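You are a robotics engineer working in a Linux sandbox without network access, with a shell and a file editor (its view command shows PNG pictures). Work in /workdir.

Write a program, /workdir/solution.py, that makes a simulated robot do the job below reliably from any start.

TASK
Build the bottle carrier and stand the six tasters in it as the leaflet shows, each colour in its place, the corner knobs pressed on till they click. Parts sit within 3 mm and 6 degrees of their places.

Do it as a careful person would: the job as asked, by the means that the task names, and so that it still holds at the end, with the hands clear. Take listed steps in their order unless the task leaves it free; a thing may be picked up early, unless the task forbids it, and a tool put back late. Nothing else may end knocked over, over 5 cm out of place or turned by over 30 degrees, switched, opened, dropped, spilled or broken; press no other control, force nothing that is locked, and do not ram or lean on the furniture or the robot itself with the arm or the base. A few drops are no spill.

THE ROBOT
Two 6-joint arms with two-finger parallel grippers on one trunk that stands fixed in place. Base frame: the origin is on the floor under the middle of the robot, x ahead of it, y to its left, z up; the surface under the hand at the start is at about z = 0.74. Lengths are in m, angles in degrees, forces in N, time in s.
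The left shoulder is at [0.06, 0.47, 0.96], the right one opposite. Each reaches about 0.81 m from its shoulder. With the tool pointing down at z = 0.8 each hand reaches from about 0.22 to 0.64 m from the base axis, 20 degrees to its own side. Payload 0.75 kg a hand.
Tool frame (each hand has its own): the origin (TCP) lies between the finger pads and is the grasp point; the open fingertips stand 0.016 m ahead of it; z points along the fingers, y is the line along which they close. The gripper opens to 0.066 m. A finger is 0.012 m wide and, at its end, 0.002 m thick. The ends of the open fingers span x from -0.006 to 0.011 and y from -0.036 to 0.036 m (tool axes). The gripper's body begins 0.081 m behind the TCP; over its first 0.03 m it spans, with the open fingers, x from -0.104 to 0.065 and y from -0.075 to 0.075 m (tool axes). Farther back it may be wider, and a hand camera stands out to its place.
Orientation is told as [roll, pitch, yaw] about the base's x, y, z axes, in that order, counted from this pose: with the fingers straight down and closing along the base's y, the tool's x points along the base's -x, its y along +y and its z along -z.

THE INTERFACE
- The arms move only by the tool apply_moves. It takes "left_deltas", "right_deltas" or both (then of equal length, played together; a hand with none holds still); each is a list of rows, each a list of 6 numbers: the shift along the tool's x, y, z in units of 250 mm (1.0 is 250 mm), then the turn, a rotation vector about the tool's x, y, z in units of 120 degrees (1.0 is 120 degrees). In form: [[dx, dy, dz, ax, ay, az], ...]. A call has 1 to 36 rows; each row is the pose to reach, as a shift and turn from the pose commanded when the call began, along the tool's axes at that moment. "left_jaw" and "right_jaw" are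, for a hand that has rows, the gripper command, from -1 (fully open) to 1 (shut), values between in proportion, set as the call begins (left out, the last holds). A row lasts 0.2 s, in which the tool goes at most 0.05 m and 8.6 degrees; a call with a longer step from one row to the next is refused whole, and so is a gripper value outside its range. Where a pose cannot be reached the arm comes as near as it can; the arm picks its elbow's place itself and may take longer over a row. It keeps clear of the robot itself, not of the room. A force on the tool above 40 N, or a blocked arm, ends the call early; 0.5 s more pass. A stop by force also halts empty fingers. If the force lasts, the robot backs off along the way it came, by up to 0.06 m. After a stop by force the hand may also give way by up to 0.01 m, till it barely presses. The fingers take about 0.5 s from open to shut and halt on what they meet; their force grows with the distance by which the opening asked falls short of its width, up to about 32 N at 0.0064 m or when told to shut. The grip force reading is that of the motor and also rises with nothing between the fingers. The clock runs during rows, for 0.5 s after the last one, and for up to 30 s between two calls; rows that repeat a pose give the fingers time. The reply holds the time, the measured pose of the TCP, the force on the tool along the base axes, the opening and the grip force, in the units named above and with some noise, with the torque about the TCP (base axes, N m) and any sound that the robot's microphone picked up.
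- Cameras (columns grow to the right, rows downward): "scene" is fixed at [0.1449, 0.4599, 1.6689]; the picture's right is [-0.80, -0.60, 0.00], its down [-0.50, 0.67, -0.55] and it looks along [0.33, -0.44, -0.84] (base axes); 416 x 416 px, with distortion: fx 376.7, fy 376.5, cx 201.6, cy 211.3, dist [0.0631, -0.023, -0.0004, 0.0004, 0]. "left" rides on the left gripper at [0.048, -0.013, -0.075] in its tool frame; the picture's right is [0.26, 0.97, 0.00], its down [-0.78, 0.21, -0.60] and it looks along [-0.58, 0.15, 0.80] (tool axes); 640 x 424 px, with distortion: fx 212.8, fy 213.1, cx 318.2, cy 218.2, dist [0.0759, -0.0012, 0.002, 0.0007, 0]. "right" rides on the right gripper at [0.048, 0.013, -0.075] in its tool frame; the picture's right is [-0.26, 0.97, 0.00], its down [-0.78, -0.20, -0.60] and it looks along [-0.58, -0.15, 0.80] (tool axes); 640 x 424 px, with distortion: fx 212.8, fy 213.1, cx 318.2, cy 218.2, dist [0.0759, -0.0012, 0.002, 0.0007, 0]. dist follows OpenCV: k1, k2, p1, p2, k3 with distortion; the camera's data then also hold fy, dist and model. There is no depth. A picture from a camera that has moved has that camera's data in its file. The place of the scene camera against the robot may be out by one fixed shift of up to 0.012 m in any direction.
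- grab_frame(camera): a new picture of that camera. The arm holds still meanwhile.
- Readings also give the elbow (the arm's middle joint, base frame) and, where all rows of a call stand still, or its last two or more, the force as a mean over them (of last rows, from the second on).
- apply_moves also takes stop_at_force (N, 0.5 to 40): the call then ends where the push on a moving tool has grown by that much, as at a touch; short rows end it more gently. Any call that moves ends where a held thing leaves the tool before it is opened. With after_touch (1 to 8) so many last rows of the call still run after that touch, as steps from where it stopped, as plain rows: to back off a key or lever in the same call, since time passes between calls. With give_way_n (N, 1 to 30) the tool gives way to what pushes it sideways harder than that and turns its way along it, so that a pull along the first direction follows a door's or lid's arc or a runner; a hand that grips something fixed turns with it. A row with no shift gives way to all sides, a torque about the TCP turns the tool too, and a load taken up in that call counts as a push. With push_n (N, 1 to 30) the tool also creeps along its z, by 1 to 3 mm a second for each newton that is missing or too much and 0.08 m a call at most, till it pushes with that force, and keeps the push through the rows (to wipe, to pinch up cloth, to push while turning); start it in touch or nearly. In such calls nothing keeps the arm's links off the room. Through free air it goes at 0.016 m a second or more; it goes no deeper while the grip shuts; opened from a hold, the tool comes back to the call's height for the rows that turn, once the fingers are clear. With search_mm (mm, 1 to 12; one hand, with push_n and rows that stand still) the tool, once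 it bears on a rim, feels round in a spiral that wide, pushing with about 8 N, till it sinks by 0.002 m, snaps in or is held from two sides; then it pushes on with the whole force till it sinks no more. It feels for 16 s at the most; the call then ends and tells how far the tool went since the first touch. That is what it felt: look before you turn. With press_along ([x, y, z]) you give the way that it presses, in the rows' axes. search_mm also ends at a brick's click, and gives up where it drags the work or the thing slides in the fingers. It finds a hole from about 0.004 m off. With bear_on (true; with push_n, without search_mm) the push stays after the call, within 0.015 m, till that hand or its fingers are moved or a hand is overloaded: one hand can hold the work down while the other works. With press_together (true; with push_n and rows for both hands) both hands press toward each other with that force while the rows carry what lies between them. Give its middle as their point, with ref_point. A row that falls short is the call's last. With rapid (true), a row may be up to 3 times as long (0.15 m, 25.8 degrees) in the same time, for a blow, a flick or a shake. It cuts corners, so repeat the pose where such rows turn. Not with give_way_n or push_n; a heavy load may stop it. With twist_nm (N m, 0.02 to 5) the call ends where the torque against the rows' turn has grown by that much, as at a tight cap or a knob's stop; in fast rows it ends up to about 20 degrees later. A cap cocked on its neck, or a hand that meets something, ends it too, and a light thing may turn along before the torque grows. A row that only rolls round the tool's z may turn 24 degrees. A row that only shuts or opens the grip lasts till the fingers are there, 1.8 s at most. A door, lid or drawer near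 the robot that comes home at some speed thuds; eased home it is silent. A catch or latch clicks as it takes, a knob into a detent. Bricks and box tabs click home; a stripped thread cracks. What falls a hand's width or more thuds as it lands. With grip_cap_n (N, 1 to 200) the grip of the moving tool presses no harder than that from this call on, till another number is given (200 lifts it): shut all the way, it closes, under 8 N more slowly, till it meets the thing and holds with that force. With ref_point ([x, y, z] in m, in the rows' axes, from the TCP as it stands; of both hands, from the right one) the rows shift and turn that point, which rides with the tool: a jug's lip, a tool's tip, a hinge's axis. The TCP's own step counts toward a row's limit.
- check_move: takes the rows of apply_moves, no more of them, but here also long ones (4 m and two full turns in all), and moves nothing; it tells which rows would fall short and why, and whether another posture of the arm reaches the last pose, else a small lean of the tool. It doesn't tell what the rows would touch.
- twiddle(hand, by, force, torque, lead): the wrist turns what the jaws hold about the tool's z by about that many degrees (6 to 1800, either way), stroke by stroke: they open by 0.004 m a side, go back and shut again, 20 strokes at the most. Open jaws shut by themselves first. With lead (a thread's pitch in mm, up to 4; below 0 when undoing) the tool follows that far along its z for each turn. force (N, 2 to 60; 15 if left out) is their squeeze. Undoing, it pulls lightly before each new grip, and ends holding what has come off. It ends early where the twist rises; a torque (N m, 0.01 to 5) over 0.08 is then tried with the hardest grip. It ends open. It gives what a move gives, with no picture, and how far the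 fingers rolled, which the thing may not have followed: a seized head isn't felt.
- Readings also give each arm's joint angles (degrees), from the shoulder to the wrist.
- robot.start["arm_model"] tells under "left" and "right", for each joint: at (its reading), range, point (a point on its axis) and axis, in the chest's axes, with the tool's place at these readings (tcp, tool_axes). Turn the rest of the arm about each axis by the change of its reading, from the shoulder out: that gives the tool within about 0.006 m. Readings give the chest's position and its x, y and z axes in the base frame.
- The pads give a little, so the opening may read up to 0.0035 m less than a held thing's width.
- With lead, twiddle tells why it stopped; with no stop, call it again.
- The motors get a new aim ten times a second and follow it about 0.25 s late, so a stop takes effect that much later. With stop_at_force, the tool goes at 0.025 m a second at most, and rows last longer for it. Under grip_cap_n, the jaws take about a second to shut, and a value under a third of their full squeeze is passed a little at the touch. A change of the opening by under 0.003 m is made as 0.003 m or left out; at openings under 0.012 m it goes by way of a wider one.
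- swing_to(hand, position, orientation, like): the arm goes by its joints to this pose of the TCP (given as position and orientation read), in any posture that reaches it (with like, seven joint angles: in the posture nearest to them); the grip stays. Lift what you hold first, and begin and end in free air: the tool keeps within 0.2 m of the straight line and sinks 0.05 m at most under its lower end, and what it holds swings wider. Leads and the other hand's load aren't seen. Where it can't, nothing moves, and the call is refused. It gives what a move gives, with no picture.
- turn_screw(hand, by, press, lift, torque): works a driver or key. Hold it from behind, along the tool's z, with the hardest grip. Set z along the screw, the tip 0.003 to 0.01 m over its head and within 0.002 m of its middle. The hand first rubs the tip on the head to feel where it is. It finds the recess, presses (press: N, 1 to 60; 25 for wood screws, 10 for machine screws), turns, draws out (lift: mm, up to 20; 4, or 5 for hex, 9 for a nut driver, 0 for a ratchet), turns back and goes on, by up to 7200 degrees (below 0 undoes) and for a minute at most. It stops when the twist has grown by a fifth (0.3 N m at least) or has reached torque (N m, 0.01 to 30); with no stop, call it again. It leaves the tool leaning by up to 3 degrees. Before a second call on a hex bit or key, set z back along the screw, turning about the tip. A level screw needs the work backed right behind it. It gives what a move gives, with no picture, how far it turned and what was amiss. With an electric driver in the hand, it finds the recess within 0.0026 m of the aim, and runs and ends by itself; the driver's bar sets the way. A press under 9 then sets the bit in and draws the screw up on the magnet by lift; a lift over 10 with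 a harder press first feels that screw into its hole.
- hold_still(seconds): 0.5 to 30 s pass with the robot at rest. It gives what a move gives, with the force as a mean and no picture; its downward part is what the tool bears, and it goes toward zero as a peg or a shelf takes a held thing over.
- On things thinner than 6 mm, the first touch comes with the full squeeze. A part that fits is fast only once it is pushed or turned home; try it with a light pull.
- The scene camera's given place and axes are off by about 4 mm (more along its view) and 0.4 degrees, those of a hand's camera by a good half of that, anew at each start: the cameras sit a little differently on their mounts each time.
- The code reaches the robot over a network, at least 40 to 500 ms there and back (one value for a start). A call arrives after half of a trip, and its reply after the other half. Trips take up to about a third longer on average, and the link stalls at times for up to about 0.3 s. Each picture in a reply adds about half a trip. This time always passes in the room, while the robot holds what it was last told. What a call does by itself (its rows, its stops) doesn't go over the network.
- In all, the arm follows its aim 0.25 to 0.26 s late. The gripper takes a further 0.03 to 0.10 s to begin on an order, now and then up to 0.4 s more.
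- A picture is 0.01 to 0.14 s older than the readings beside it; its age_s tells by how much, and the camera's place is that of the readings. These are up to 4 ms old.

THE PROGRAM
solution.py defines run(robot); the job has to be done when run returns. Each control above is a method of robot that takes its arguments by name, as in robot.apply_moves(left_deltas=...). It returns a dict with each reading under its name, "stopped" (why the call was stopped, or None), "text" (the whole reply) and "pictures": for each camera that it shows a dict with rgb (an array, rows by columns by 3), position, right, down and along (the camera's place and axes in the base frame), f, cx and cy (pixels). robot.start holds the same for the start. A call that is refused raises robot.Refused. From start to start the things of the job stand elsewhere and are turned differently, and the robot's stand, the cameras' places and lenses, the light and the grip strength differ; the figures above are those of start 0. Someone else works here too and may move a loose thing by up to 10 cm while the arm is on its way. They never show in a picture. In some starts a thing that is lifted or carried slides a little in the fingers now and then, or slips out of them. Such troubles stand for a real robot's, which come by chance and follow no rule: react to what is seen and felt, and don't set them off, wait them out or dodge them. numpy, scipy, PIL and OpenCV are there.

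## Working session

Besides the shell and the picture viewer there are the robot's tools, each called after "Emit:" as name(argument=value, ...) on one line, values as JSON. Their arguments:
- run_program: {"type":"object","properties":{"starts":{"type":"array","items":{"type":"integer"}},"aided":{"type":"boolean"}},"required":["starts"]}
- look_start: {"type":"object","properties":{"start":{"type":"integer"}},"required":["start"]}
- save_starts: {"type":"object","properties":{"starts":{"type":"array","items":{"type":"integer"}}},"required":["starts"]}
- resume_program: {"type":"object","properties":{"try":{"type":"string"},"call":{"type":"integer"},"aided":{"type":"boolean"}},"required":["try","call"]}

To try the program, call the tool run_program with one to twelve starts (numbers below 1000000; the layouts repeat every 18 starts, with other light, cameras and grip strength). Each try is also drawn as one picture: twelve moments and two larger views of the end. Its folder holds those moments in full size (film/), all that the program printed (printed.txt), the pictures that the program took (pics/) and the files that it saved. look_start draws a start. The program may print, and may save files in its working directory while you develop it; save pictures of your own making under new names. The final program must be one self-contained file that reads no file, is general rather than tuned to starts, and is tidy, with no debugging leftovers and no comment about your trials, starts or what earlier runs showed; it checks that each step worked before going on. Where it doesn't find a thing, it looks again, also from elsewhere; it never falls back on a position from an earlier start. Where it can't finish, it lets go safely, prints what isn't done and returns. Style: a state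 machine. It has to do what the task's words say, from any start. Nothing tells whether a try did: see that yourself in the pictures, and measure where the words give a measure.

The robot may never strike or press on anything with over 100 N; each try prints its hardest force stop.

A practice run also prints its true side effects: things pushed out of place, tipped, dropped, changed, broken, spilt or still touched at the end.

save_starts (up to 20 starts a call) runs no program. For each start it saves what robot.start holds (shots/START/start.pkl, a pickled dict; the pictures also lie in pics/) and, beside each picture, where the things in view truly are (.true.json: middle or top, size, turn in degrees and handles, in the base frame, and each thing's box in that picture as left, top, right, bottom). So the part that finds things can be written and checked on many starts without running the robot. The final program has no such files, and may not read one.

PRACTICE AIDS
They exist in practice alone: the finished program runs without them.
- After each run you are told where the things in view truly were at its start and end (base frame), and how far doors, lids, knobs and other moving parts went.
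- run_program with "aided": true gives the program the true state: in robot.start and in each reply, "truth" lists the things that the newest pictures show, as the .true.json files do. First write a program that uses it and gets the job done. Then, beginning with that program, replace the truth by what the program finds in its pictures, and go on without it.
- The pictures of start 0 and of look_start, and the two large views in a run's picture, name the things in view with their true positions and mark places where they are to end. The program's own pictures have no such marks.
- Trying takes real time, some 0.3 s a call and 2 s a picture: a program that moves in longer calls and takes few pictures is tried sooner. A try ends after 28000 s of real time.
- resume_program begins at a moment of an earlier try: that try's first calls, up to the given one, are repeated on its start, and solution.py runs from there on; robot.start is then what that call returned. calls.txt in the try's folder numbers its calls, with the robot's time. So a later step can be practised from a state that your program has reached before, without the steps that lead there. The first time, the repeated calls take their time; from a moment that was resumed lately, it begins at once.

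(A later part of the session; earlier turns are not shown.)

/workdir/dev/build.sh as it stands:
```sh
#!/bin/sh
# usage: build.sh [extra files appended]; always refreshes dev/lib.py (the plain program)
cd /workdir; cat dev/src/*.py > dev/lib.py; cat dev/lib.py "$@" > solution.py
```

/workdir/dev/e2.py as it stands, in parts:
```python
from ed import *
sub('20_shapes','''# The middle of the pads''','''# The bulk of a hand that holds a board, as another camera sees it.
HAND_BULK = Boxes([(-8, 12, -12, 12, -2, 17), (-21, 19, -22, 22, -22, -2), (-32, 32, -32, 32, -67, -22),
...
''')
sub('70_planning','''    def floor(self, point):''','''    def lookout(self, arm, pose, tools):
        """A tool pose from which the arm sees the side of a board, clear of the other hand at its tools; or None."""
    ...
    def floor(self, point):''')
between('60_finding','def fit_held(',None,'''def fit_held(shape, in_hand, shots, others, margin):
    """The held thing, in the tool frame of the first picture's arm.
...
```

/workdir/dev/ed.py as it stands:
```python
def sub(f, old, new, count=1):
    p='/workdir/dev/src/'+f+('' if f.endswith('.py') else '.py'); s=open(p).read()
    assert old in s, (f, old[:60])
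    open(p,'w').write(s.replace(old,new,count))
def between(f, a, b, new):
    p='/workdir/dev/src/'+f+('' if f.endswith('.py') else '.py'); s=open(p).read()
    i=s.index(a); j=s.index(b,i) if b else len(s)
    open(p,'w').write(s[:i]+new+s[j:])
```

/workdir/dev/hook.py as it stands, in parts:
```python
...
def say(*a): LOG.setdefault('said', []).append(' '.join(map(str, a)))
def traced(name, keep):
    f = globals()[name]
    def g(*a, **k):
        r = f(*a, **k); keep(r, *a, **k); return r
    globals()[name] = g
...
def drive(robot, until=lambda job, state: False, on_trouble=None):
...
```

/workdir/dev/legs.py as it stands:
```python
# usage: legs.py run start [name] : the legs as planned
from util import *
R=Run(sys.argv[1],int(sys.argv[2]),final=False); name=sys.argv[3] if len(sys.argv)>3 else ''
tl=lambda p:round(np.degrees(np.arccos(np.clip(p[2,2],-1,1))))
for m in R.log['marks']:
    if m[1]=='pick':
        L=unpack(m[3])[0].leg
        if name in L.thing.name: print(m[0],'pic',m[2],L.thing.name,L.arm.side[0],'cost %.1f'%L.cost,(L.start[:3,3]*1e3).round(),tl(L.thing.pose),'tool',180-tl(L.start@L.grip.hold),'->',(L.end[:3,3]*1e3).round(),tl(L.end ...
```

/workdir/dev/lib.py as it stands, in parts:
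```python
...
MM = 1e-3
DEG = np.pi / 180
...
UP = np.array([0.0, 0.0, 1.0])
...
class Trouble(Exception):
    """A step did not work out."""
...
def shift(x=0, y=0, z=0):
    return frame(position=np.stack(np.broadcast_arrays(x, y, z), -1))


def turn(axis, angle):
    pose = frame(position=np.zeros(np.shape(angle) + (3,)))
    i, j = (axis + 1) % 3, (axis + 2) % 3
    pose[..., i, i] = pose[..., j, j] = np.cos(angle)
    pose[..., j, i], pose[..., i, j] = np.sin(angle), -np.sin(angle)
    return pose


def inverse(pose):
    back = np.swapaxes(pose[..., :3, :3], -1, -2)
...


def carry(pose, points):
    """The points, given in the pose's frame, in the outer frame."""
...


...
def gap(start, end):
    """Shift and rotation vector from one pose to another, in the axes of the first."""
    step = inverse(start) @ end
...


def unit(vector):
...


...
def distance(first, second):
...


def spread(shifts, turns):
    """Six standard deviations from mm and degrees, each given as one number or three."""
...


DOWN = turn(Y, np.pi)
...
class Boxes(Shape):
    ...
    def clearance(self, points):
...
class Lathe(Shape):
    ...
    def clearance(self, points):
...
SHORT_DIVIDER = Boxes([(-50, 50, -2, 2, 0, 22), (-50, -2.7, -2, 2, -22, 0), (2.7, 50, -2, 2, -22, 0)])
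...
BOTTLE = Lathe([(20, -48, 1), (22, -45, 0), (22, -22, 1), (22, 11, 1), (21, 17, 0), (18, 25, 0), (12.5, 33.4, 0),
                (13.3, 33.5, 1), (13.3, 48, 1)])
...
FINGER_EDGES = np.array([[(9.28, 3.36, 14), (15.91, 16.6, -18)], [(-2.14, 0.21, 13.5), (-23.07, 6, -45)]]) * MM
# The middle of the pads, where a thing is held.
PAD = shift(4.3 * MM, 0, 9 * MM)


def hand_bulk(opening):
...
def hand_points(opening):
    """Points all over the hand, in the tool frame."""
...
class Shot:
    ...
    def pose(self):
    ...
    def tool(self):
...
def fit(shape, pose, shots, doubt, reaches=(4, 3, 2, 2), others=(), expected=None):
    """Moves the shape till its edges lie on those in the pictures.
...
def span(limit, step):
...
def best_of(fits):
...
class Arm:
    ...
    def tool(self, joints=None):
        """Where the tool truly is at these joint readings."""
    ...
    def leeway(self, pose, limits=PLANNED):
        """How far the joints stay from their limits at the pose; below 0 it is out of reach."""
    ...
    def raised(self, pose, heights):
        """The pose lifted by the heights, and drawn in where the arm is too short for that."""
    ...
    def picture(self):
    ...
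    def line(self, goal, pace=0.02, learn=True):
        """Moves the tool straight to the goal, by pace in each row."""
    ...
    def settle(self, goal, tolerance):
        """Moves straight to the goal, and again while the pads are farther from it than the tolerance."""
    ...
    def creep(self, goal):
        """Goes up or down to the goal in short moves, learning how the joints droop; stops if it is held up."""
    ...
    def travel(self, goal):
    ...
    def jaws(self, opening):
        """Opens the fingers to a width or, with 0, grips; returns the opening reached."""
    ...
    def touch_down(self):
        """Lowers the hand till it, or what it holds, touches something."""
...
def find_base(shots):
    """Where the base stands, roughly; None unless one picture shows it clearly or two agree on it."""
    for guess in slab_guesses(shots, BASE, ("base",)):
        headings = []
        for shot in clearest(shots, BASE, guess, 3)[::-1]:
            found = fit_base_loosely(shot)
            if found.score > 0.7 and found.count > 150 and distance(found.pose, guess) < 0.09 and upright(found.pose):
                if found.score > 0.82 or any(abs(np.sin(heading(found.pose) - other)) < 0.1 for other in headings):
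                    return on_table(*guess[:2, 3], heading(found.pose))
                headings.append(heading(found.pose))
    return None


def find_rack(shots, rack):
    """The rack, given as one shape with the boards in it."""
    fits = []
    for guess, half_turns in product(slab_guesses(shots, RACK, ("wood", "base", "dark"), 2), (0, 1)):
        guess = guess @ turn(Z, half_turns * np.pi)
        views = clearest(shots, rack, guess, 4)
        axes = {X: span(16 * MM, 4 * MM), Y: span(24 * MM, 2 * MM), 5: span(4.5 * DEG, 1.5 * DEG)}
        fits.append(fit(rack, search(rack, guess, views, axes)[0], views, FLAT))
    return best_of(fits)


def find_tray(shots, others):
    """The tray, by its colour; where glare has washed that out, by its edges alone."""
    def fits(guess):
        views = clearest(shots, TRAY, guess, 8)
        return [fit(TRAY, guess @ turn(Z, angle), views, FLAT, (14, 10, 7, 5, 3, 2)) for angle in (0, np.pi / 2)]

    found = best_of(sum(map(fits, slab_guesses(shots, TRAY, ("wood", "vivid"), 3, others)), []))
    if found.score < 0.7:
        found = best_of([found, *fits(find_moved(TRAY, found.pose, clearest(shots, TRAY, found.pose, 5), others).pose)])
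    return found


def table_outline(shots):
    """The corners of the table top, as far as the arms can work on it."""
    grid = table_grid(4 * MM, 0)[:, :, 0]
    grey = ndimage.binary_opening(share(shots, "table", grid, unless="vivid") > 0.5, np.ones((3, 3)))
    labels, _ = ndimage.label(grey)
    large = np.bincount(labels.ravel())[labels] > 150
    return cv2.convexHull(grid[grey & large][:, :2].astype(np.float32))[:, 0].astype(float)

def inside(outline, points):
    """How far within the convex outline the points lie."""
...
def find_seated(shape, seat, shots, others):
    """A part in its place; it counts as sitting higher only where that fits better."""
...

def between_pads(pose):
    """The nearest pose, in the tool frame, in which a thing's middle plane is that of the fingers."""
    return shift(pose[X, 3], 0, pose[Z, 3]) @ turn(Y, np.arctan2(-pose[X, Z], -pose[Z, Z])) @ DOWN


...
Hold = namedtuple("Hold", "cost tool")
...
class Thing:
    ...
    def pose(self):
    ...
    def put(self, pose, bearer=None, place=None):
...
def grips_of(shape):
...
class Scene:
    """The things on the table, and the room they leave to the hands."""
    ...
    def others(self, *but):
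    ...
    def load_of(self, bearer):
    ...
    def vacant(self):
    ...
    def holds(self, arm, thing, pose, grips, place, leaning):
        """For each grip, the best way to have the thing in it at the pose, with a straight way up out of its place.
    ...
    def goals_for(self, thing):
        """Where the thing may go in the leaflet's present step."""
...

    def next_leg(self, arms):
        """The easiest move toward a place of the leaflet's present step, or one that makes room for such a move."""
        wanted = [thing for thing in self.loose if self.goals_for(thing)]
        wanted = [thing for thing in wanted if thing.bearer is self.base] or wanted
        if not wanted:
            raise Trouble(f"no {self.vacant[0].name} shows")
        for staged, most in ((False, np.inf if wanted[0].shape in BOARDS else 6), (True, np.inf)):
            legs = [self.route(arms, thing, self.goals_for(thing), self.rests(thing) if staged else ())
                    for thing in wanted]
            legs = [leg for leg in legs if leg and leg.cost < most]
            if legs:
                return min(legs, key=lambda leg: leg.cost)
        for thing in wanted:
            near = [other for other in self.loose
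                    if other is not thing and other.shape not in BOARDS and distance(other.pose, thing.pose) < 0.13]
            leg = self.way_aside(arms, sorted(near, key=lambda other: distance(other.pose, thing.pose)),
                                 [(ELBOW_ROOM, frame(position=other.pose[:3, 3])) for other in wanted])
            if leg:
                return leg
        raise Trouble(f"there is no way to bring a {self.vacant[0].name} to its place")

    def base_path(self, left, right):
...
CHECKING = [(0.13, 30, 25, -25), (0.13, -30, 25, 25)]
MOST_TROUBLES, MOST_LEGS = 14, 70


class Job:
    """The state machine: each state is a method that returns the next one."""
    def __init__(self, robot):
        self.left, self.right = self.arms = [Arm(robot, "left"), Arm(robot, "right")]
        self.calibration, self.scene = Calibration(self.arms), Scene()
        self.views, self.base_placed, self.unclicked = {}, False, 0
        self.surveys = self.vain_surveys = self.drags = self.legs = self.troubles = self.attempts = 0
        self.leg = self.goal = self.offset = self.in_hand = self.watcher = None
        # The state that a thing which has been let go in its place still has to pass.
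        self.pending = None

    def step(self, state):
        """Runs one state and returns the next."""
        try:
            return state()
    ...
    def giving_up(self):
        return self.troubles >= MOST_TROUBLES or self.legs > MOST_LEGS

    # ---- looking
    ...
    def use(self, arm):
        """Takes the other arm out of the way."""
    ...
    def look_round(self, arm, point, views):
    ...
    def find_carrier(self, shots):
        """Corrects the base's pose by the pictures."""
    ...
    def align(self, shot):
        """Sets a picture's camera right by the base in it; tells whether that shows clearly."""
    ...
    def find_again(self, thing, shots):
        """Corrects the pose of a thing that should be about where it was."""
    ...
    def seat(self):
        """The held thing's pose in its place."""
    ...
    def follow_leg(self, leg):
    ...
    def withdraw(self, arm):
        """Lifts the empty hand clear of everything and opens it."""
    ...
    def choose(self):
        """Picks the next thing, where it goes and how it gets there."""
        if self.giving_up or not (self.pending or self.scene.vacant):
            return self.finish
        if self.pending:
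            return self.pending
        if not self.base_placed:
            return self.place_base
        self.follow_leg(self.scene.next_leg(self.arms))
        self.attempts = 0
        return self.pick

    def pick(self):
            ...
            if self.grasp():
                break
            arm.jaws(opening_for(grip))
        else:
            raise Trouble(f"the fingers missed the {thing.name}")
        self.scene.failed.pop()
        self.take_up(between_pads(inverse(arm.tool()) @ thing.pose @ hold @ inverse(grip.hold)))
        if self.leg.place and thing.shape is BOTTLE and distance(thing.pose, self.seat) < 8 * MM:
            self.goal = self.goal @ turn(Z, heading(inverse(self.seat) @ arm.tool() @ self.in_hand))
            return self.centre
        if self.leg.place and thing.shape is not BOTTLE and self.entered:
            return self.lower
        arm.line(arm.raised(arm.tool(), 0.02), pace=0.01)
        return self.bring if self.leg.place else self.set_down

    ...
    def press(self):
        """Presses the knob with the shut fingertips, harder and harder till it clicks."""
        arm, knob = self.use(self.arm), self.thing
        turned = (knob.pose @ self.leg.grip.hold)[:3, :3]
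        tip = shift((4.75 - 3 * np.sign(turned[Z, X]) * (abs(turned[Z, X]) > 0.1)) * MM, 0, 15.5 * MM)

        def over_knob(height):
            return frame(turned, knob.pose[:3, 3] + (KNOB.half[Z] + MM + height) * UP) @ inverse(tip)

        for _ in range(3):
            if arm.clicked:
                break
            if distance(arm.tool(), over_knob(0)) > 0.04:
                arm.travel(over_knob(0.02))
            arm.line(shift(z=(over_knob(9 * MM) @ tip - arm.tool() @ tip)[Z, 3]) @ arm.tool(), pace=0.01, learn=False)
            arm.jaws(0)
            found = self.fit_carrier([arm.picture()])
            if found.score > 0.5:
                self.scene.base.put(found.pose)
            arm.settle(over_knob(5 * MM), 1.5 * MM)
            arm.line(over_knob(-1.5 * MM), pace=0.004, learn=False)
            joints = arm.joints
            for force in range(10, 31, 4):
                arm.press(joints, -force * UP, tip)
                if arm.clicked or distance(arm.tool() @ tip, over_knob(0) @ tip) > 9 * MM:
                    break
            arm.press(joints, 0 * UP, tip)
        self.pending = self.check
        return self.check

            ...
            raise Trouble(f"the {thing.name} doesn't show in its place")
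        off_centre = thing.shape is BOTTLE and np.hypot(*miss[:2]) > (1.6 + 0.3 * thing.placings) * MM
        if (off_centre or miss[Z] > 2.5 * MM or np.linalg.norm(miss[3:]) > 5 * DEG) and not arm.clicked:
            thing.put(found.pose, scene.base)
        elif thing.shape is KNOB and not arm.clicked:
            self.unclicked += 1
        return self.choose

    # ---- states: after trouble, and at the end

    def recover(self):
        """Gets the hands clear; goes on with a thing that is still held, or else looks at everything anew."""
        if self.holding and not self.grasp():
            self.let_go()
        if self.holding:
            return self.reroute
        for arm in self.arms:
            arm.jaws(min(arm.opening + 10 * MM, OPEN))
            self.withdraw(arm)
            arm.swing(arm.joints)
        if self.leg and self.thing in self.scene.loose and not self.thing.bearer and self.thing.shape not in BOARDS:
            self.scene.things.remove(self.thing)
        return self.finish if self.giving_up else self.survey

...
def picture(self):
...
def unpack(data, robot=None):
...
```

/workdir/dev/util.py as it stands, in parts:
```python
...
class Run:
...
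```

View /workdir/v/a.png

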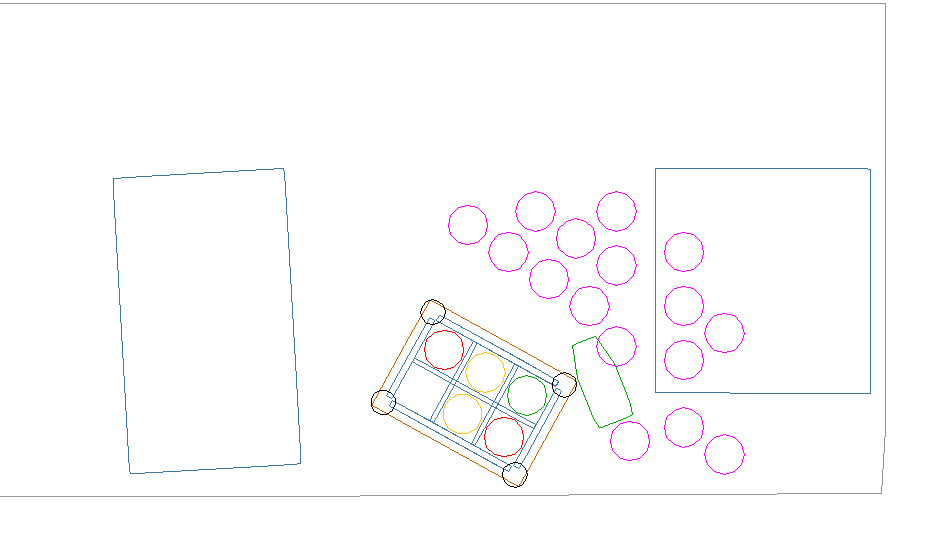

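```bash
cd /workdir/dev; grep -B7 -A5 "pic341 n" ../runs/048_start78/said.txt | cut -c1-150;  grep -B5 -A12 "pic289 n" ../runs/048_start89/said.txt | cut -c1-150; grep -B5 -A4 "pic329 n" ../runs/048_start89/said.txt | cut -c1-150; python legs.py 48 78 bottle | tail -2; python legs.py 48 89 bottle | tail -7
```

```text
  find_again pic336 0.91 235 [-0.1  0.4 -1.2  0.5 -0.1 -0. ]
[1023 bring red bottle r pic337]
[1026 inspect red bottle r pic337]
  pic337 n1028 [-3.1  2.6 80.2 -0.1  2.  -0.3] W0.81 B0.84 [-0.4 -0.5  0.3] H0.79 [-1.6  2.2  2.4] F 0.7 T dz-3 t1
[1028 insert red bottle r pic339]
  pic339 n1035 [-0.9  1.1 36.  -0.3 -0.3  0. ] W0.81 B0.83 [ 0.4 -0.1 -0.1] H0.69  F -1.5 T dz-1 t1
[1035 centre red bottle r pic341]
  pic341 n1040 [ 3.5  0.9  2.4  1.3 -2.  -0.4]  B0.80 [ 0.4  0.4 -0. ] H0.88 [ 1.5 -2.4 -2. ] F -2.4 T dz2 t1
[1040 inspect red bottle r pic342]
  pic342 n1048 [ 2.8 -1.6 78.  -1.6 -0.4  0.4]  B0.84 [-0.7 -0.5  0.1] H0.95 [-0.4 -0.5  0.5] F -4.5 T dz2 t1
[1048 insert red bottle r pic343]
  pic343 n1053 [ 1.   0.7 39.   0.2 -0.1 -0. ]  B0.82 [ 0.3  0.1 -0.1] H0.84  F -2.3 T dz2 t1
[1053 centre red bottle r pic344]
[904 inspect yellow bottle r pic285]
  pic285 n906 [ 1.8  0.8 77.2 -0.5 -1.2  0.2] W0.81 B0.78 [ 0.4 -0.3  0.2] H0.69  F 0.3 T dz-1 t1
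[906 insert yellow bottle r pic287]
  pic287 n912 [ 0.2  0.7 36.7 -0.1  0.2  0.2] W0.78 B0.77 [-0.2 -0.  -0. ] H0.66  F -3.3 T dz-1 t1
[912 centre yellow bottle r pic289]
  pic289 n917 [ 0.2 -0.2  4.3 -0.1 -0.1  0. ]  B0.69 [ 0.2 -0.1 -0. ] H0.48  F -2.9 T dz-1 t1
[918 check yellow bottle r pic290]
  seated 0.67 [ 0.3 -0.3 -0.2 -0.  -0.  -0. ]
[925 choose yellow bottle r pic292]
[925 pick green bottle r pic292]
  find_again pic292 0.91 133 [ 0.2  0.8 -0.1  0.3  0.2  0. ]
  find_again pic293 0.88 118 [-0.   0.1  0.4  0.3 -0.1 -0. ]
  find_again pic293 0.88 252 [ 0.  -0.   0.  -0.  -0.1  0. ]
[936 bring green bottle r pic294]
[938 inspect green bottle r pic294]
  pic294 n940 [ 3.7 -3.6 83.  -1.1 -0.5  1. ] W0.79 B0.84 [-0.3 -0.2 -0. ] H0.86 [-0.8  1.9 -0. ] F -3.8 T dz-1 t1
[940 insert green bottle r pic296]
  pic296 n947 [ 2.4  2.1 37.4  0.9 -0.4 -0.8] W0.79 B0.80 [ 0.5 -0.1  0. ] H0.75  F -3.1 T dz-2 t2
[1054 inspect red bottle r pic325]
  pic325 n1056 [ 1.5 -0.1 79.   0.4 -0.3 -0.1] W0.81 B0.76 [ 0.3 -0.6 -0.1] H0.74  F -0.4 T dz-1 t1
[1056 insert red bottle r pic327]
  pic327 n1063 [-0.6 -1.4 39.4 -0.5  0.3  0. ] W0.83 B0.81 [-0.6  0.1 -0.1] H0.66  F -2.7 T dz-1 t1
[1063 centre red bottle r pic329]
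  pic329 n1068 [ 0.8  1.2  6.  -0.1 -0.2 -0.1]  B0.80 [ 0.4 -0.  -0. ] H0.52  F -2.2 T dz-2 t1
[1073 check red bottle r pic330]
  seated 0.63 [ 0.6 -0.1  0.   0.  -0.   0. ]
[1080 choose red bottle r pic332]
[1080 finish red bottle r pic332]
1106 pic 356 yellow bottle r cost 2.9 [ 412. -277.  800.] 1 tool 8 -> [337.  68. 800.] 0 tool 8 PLACE
1143 pic 365 green bottle l cost 3.2 [303. -97. 788.] 1 tool 16 -> [361. 115. 800.] 0 tool 16 PLACE
893 pic 283 yellow bottle r cost 3.2 [ 384. -259.  797.] 1 tool 16 -> [338.  78. 802.] 0 tool 16 PLACE
925 pic 292 green bottle r cost 5.5 [ 581. -100.  799.] 1 tool 32 -> [363. 124. 801.] 0 tool 32 PLACE
960 pic 301 green bottle l cost 2.5 [363. 119. 802.] 0 tool 0 -> [362. 124. 802.] 0 tool 0 PLACE
978 pic 306 green bottle l cost 2.5 [359. 125. 802.] 0 tool 0 -> [362. 124. 801.] 0 tool 0 PLACE
998 pic 311 red bottle r cost 10.8 [ 261. -206.  762.] 91 tool 2 -> [295. -95. 762.] 90 tool 3 
1020 pic 317 red bottle r cost 8.2 [295. -95. 763.] 89 tool 41 -> [295. -95. 788.] 0 tool 48 
1043 pic 323 red bottle r cost 2.5 [297. -95. 788.] 1 tool 0 -> [314.  31. 802.] 0 tool 0 PLACE
```

```bash
cd /workdir/dev; cp -r src /tmp/src_048; cat > e_tmp.py <<'E'
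from ed import *
sub('20_shapes','''PAD = shift(4.3 * MM, 0, 9 * MM)
''','''PAD = shift(4.3 * MM, 0, 9 * MM)
TIP = shift(4.75 * MM, 0, 15.5 * MM)
''')
sub('20_shapes','# The middle of the pads, where a thing is held.','# The middle of the pads, where a thing is held, and that of the fingertips.')
sub('80_job','''        tip = shift((4.75 - 3 * np.sign(turned[Z, X]) * (abs(turned[Z, X]) > 0.1)) * MM, 0, 15.5 * MM)
''','''        tip = TIP @ shift(-3 * MM * np.sign(turned[Z, X]) * (abs(turned[Z, X]) > 0.1))
''')
sub('70_planning','''    def next_leg(self, arms):
        """The easiest move toward a place of the leaflet's present step, or one that makes room for such a move."""
''','''    def next_leg(self, arms):
        """The easiest move toward a place of the leaflet's present step, or one that makes room for it; or None."""
''')
sub('70_planning','''        raise Trouble(f"there is no way to bring a {self.vacant[0].name} to its place")
''','''        return None

    def way_to_shove(self, arms):
        """A lying bottle, an arm and its tool's poses for pushing it along its axis to where a hand can take it."""
        ways = []
        lying = [thing for thing in self.loose
                 if thing.shape is BOTTLE and abs(thing.pose[Z, Z]) < 0.5 and self.goals_for(thing)]
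        for thing, sense, length in product(lying, (-1, 1), (0.04, 0.07, 0.1)):
            way, solids = sense * unit(thing.pose[:3, Z] * [1, 1, 0]), self.others(thing)
            poses = shift(*np.outer(way, np.linspace(0, length, 8))) @ thing.pose
            points = carry(poses, BOTTLE.skin)
            room = self.clearance(points, solids).min(-1)
            if (room.min() < min(room[0], 0) - 4 * MM or points[-1, :, X].max() > max(0.63, points[0, :, X].max())
                    or inside(self.outline, poses[-1, :3, 3]) < 0.04):
                continue
            taking = min(hold.cost for arm in arms
                         for hold in self.holds(arm, thing, poses[-1], grips_of(BOTTLE), None, False))
            yaws, tilts = map(np.ravel, np.meshgrid(np.arange(0, 360, 15) * DEG, span(45 * DEG, 15 * DEG)))
            start = thing.pose[:3, 3] - (BOTTLE.half[Z] + 0.02) * way - 0.01 * UP
            tools = (shift(*np.outer(way, np.linspace(0, length + 0.015, 5))[..., None]) @ shift(*start)
                     @ turn(Z, yaws) @ turn(Y, tilts) @ DOWN @ inverse(TIP))
            swept = np.vstack([tools, shift(z=0.04) @ tools[[0, -1]], shift(z=0.08) @ tools[[0, -1]]])
            hand = carry(swept, hand_points(0))
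            room = np.minimum(self.room(hand, solids, points[0, :, X].max()).min(0),
                              self.clearance(hand[0], [(BOTTLE, thing.pose)]).min(-1))
            for arm in arms:
                cost = np.where((arm.leeway(swept).min(0) > 0) & (room > 3 * MM),
                                taking + length / 0.05 + (tilts / (30 * DEG)) ** 2 + 0.02 / np.maximum(room, MM), np.inf)
                ways.append((cost.min(), thing, arm, tools[:, cost.argmin()]))
        if np.isinf(min((way[0] for way in ways), default=np.inf)):
            raise Trouble(f"there is no way to bring a {self.vacant[0].name} to its place")
        return min(ways, key=lambda way: way[0])[1:]
''')
sub('60_finding','''def between_pads(pose):''','''def find_turn(shape, seat, shots, others):
    """By how much a board is turned about the upright from its seat."""
    doubt = spread((0.7, 0.5, 0.2), (0.5, 0.2, 2))
    found = best_of(fit(shape, seat @ turn(Z, angle), shots, doubt, (3, 2, 2), others)
                    for angle in span(10 * DEG, 2.5 * DEG))
    return gap(seat, found.pose)[5]


def between_pads(pose):''')
sub('80_job','''MOST_TROUBLES, MOST_LEGS = 14, 70
''','''# Views from straight above, which show the dividers between the bottles.
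REVIEWING = [(0.11, -135, 0, 0), (0.11, -45, 0, 0), (0.11, 45, 0, 0), (0.11, 135, 0, 0)]
MOST_TROUBLES, MOST_LEGS, MOST_REVIEWS = 14, 70, 6
''')
sub('80_job','''self.legs = self.troubles = self.attempts = 0
''','''self.legs = self.troubles = self.attempts = self.reviews = 0
''')
sub('80_job','''        self.pending = None

    def step''','''        self.pending = None
        # The way, along the base's x, in which the next bottle has to push a divider straight.
        self.straightening = 0

    def step''')
sub('80_job','''        if self.giving_up or not (self.pending or self.scene.vacant):
            return self.finish
        if self.pending:
            return self.pending
        if not self.base_placed:
            return self.place_base
        self.follow_leg(self.scene.next_leg(self.arms))
        self.attempts = 0
        return self.pick
''','''        if self.giving_up:
            return self.finish
        if self.pending:
            return self.pending
        if not self.base_placed:
            return self.place_base
        if not self.scene.vacant:
            return self.review
        leg = self.scene.next_leg(self.arms)
        if not leg:
            return self.shove
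        self.follow_leg(leg)
        self.attempts = 0
        return self.pick

    def shove(self):
        """Pushes a bottle that lies where no hand can take it along the table, with the shut fingertips."""
        thing, arm, tools = self.scene.way_to_shove(self.arms)
        self.troubles += 1
        self.use(arm).jaws(0)
        arm.travel(arm.raised(tools[0], 0.04))
        self.find_again(thing, [arm.picture()])
        self.scene.things.remove(thing)
        arm.settle(tools[0], 2 * MM)
        arm.line(tools[-1], pace=0.005, learn=False)
        arm.line(tools[-2], learn=False)
        self.withdraw(arm)
        return self.survey
''')
sub('80_job','''@ arm.tool() @ self.in_hand))
            return self.centre
''','''@ arm.tool() @ self.in_hand))
            return self.straighten if self.straightening else self.centre
''')
sub('80_job','''    # ---- states: after trouble, and at the end
''','''    def review(self):
        """Looks whether a bottle has turned a short divider; if so, a bottle of the near row is to push it back."""
        scene, base = self.scene, self.scene.base
        shots = self.look_round(self.left, base.pose[:3, 3] + 0.06 * UP, REVIEWING)
        self.find_carrier(shots)
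        shots = [shot for shot in shots if self.align(shot)]
        angle, divider = max(((find_turn(thing.shape, thing.pose, shots, scene.others(thing)), thing)
                              for thing in scene.load_of(base) if thing.shape is SHORT_DIVIDER),
                             key=lambda pair: abs(pair[0]))
        self.reviews += 1
        self.straightening = -np.sign(angle) * (abs(angle) > 4 * DEG)
        if not self.straightening or self.reviews >= MOST_REVIEWS:
            return self.finish
        cell = base.pose @ shift(divider.seat[X, 3] - self.straightening * 26.25 * MM, -26.25 * MM)
        bottle = min((thing for thing in scene.load_of(base) if thing.shape is BOTTLE),
                     key=lambda thing: distance(thing.pose, cell))
        bottle.put(bottle.pose, base)
        return self.choose

    def straighten(self):
        """Moves the bottle aside in its cell, just over the floor, against a divider that has been turned."""
        way, self.straightening = self.straightening * self.scene.base.pose[:3, X], 0
        for _ in range(5):
            self.arm.creep(shift(*1.8 * MM * way + 3 * MM * UP) @ self.seat @ inverse(self.in_hand))
            if (self.arm.tool() @ self.foot - self.seat)[:3, 3] @ way > 1.2 * MM:
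                break
        return self.centre

    # ---- states: after trouble, and at the end
''')
sub('80_job','''        if self.holding:
            self.arm.touch_down()''','''        if self.straightening:
            print("not done: setting a short divider straight")
        if self.holding:
            self.arm.touch_down()''')
E
python e_tmp.py; awk 'length>120 {print FILENAME":"FNR}' src/*.py; cat > t_r.py <<'E'
from util import *
R=Run(48,86); m=[m for m in R.log['marks'] if m[1]=='choose'][-1]; J=unpack(m[3])[0]; S=J.scene
t0=time.time(); t,a,tools=S.way_to_shove(J.arms); print(time.time()-t0,a.side,t.pose[:3,3],(tools@TIP)[[0,-1],:3,3].round(3),tools[0,:3,:3].round(2))
way=unit(tools[-1,:3,3]-tools[0,:3,3]); t.put(shift(*(tools[-1,:3,3]-tools[0,:3,3]-.015*way))@t.pose); l=S.next_leg(J.arms); print(l.cost,l.arm.side)
E
OMP_NUM_THREADS=1 sh -c './build.sh; cat hook.py >> lib.py; python t_r.py'
```

```text
src/70_planning.py:352
2.2385363578796387 right [ 0.38 -0.11  0.76] [[ 0.44 -0.08  0.75]
 [ 0.39 -0.1   0.75]] [[-0.84  0.5  -0.22]
 [ 0.48  0.87  0.13]
 [ 0.26  0.   -0.97]]
12.702640573253593 right
```

```bash
cd /workdir/dev; cat > e_tmp.py <<'E'
from ed import *
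between('80_job','    def review(self):','    def straighten(self):','''    def review(self):
        """Looks at the full carrier from above, as a bottle may have pushed a divider and the bottle behind it aside.

        A turned divider is pushed back with a bottle of the near row, and a bottle that is off centre is set anew.
        """
        scene, base = self.scene, self.scene.base
        shots = self.look_round(self.left, base.pose[:3, 3] + 0.06 * UP, REVIEWING)
        self.find_carrier(shots)
        for shot in shots:
            self.align(shot)
        turns = {thing: find_turn(thing.shape, thing.pose, shots, scene.others(thing))
                 for thing in scene.load_of(base) if thing.shape is SHORT_DIVIDER}
        stands = {thing: find_seated(thing.shape, thing.pose, shots, scene.others(thing)).pose
                  for thing in scene.load_of(base) if thing.shape is BOTTLE}
        divider = max(turns, key=lambda thing: abs(turns[thing]))
        bottle = max(stands, key=lambda thing: distance(stands[thing], thing.pose))
        self.straightening = -np.sign(turns[divider]) * (abs(turns[divider]) > 4 * DEG)
        if self.straightening:
            cell = base.pose @ shift(divider.seat[X, 3] - self.straightening * 26.25 * MM, -26.25 * MM)
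            bottle = min(stands, key=lambda thing: distance(thing.pose, cell))
        elif distance(stands[bottle], bottle.pose) < 2.8 * MM:
            return self.finish
        self.reviews += 1
        bottle.put(stands[bottle], base)
        return self.choose

''')
sub('80_job','or self.legs > MOST_LEGS\n','or self.legs > MOST_LEGS or self.reviews > MOST_REVIEWS\n')
sub('70_planning','''                cost = np.where((arm.leeway(swept).min(0) > 0) & (room > 3 * MM),
                                taking + length / 0.05 + (tilts / (30 * DEG)) ** 2 + 0.02 / np.maximum(room, MM), np.inf)
''','''                cost = taking + length / 0.05 + (tilts / (30 * DEG)) ** 2 + 0.02 / np.maximum(room, MM)
                cost[(arm.leeway(swept).min(0) < 0) | (room < 3 * MM)] = np.inf
''')
E
python e_tmp.py; awk 'length>120 {print FILENAME":"FNR}' src/*.py
cat >> hook.py <<'E'
traced('find_turn', lambda r, shape, seat, *a: say('  turn', (seat[:2, 3] * 1e3).round(), round(r / DEG, 1)))
E
cat > x_dist.py <<'E'
FLAGS = {'shoved': False, 'pushed': 0}
_holds = Scene.holds
def holds(s, arm, thing, pose, grips, place, leaning):
    if not FLAGS['shoved'] and thing.shape is BOTTLE and abs(pose[Z, Z]) < .5 and distance(pose, thing.pose) == 0 and s.vacant[0].step >= 8 and thing.pose[X, 3] < .6:
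        return [Hold(np.inf, None)] * len(grips)
    return _holds(s, arm, thing, pose, grips, place, leaning)
Scene.holds = holds
_way = Scene.way_to_shove
def way(s, arms):
    FLAGS['shoved'] = True
    r = _way(s, arms); say('  shove', r[1].side, r[0].pose[:3, 3], (r[2] @ TIP)[[0, -1], :3, 3].ravel() * 1e3); return r
Scene.way_to_shove = way
_centre = Job.centre
def centre(job):
    if len(job.scene.vacant) == 1 and not FLAGS['pushed']:
        FLAGS['pushed'] = 1
        w = (-np.sign(job.goal[X, 3]) if abs(job.goal[X, 3]) > .01 else 1) * job.scene.base.pose[:3, X]
        for d in (0, 5.5, 5.5): job.arm.creep(shift(*d * MM * w + 3 * MM * UP) @ job.seat @ inverse(job.in_hand))
    return _centre(job)
Job.centre = centre
def run(robot):
    drive(robot, lambda job, state: job.troubles > 7)
E
cd ..; python dev/mk.py dev/x_dist.py
```

```text
(no output)
```

```bash
cd /workdir; ls; cat dev/x_dist.py
```

```text
__pycache__
dev
pics
runs
shots
solution.py
start0
v
FLAGS = {'shoved': False, 'pushed': 0}
_holds = Scene.holds
def holds(s, arm, thing, pose, grips, place, leaning):
    if not FLAGS['shoved'] and thing.shape is BOTTLE and abs(pose[Z, Z]) < .5 and distance(pose, thing.pose) == 0 and s.vacant[0].step >= 8 and thing.pose[X, 3] < .6:
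        return [Hold(np.inf, None)] * len(grips)
    return _holds(s, arm, thing, pose, grips, place, leaning)
Scene.holds = holds
_way = Scene.way_to_shove
def way(s, arms):
    FLAGS['shoved'] = True
    r = _way(s, arms); say('  shove', r[1].side, r[0].pose[:3, 3], (r[2] @ TIP)[[0, -1], :3, 3].ravel() * 1e3); return r
Scene.way_to_shove = way
_centre = Job.centre
def centre(job):
    if len(job.scene.vacant) == 1 and not FLAGS['pushed']:
        FLAGS['pushed'] = 1
        w = (-np.sign(job.goal[X, 3]) if abs(job.goal[X, 3]) > .01 else 1) * job.scene.base.pose[:3, X]
        for d in (0, 5.5, 5.5): job.arm.creep(shift(*d * MM * w + 3 * MM * UP) @ job.seat @ inverse(job.in_hand))
    return _centre(job)
Job.centre = centre
def run(robot):
    drive(robot, lambda job, state: job.troubles > 7)
```

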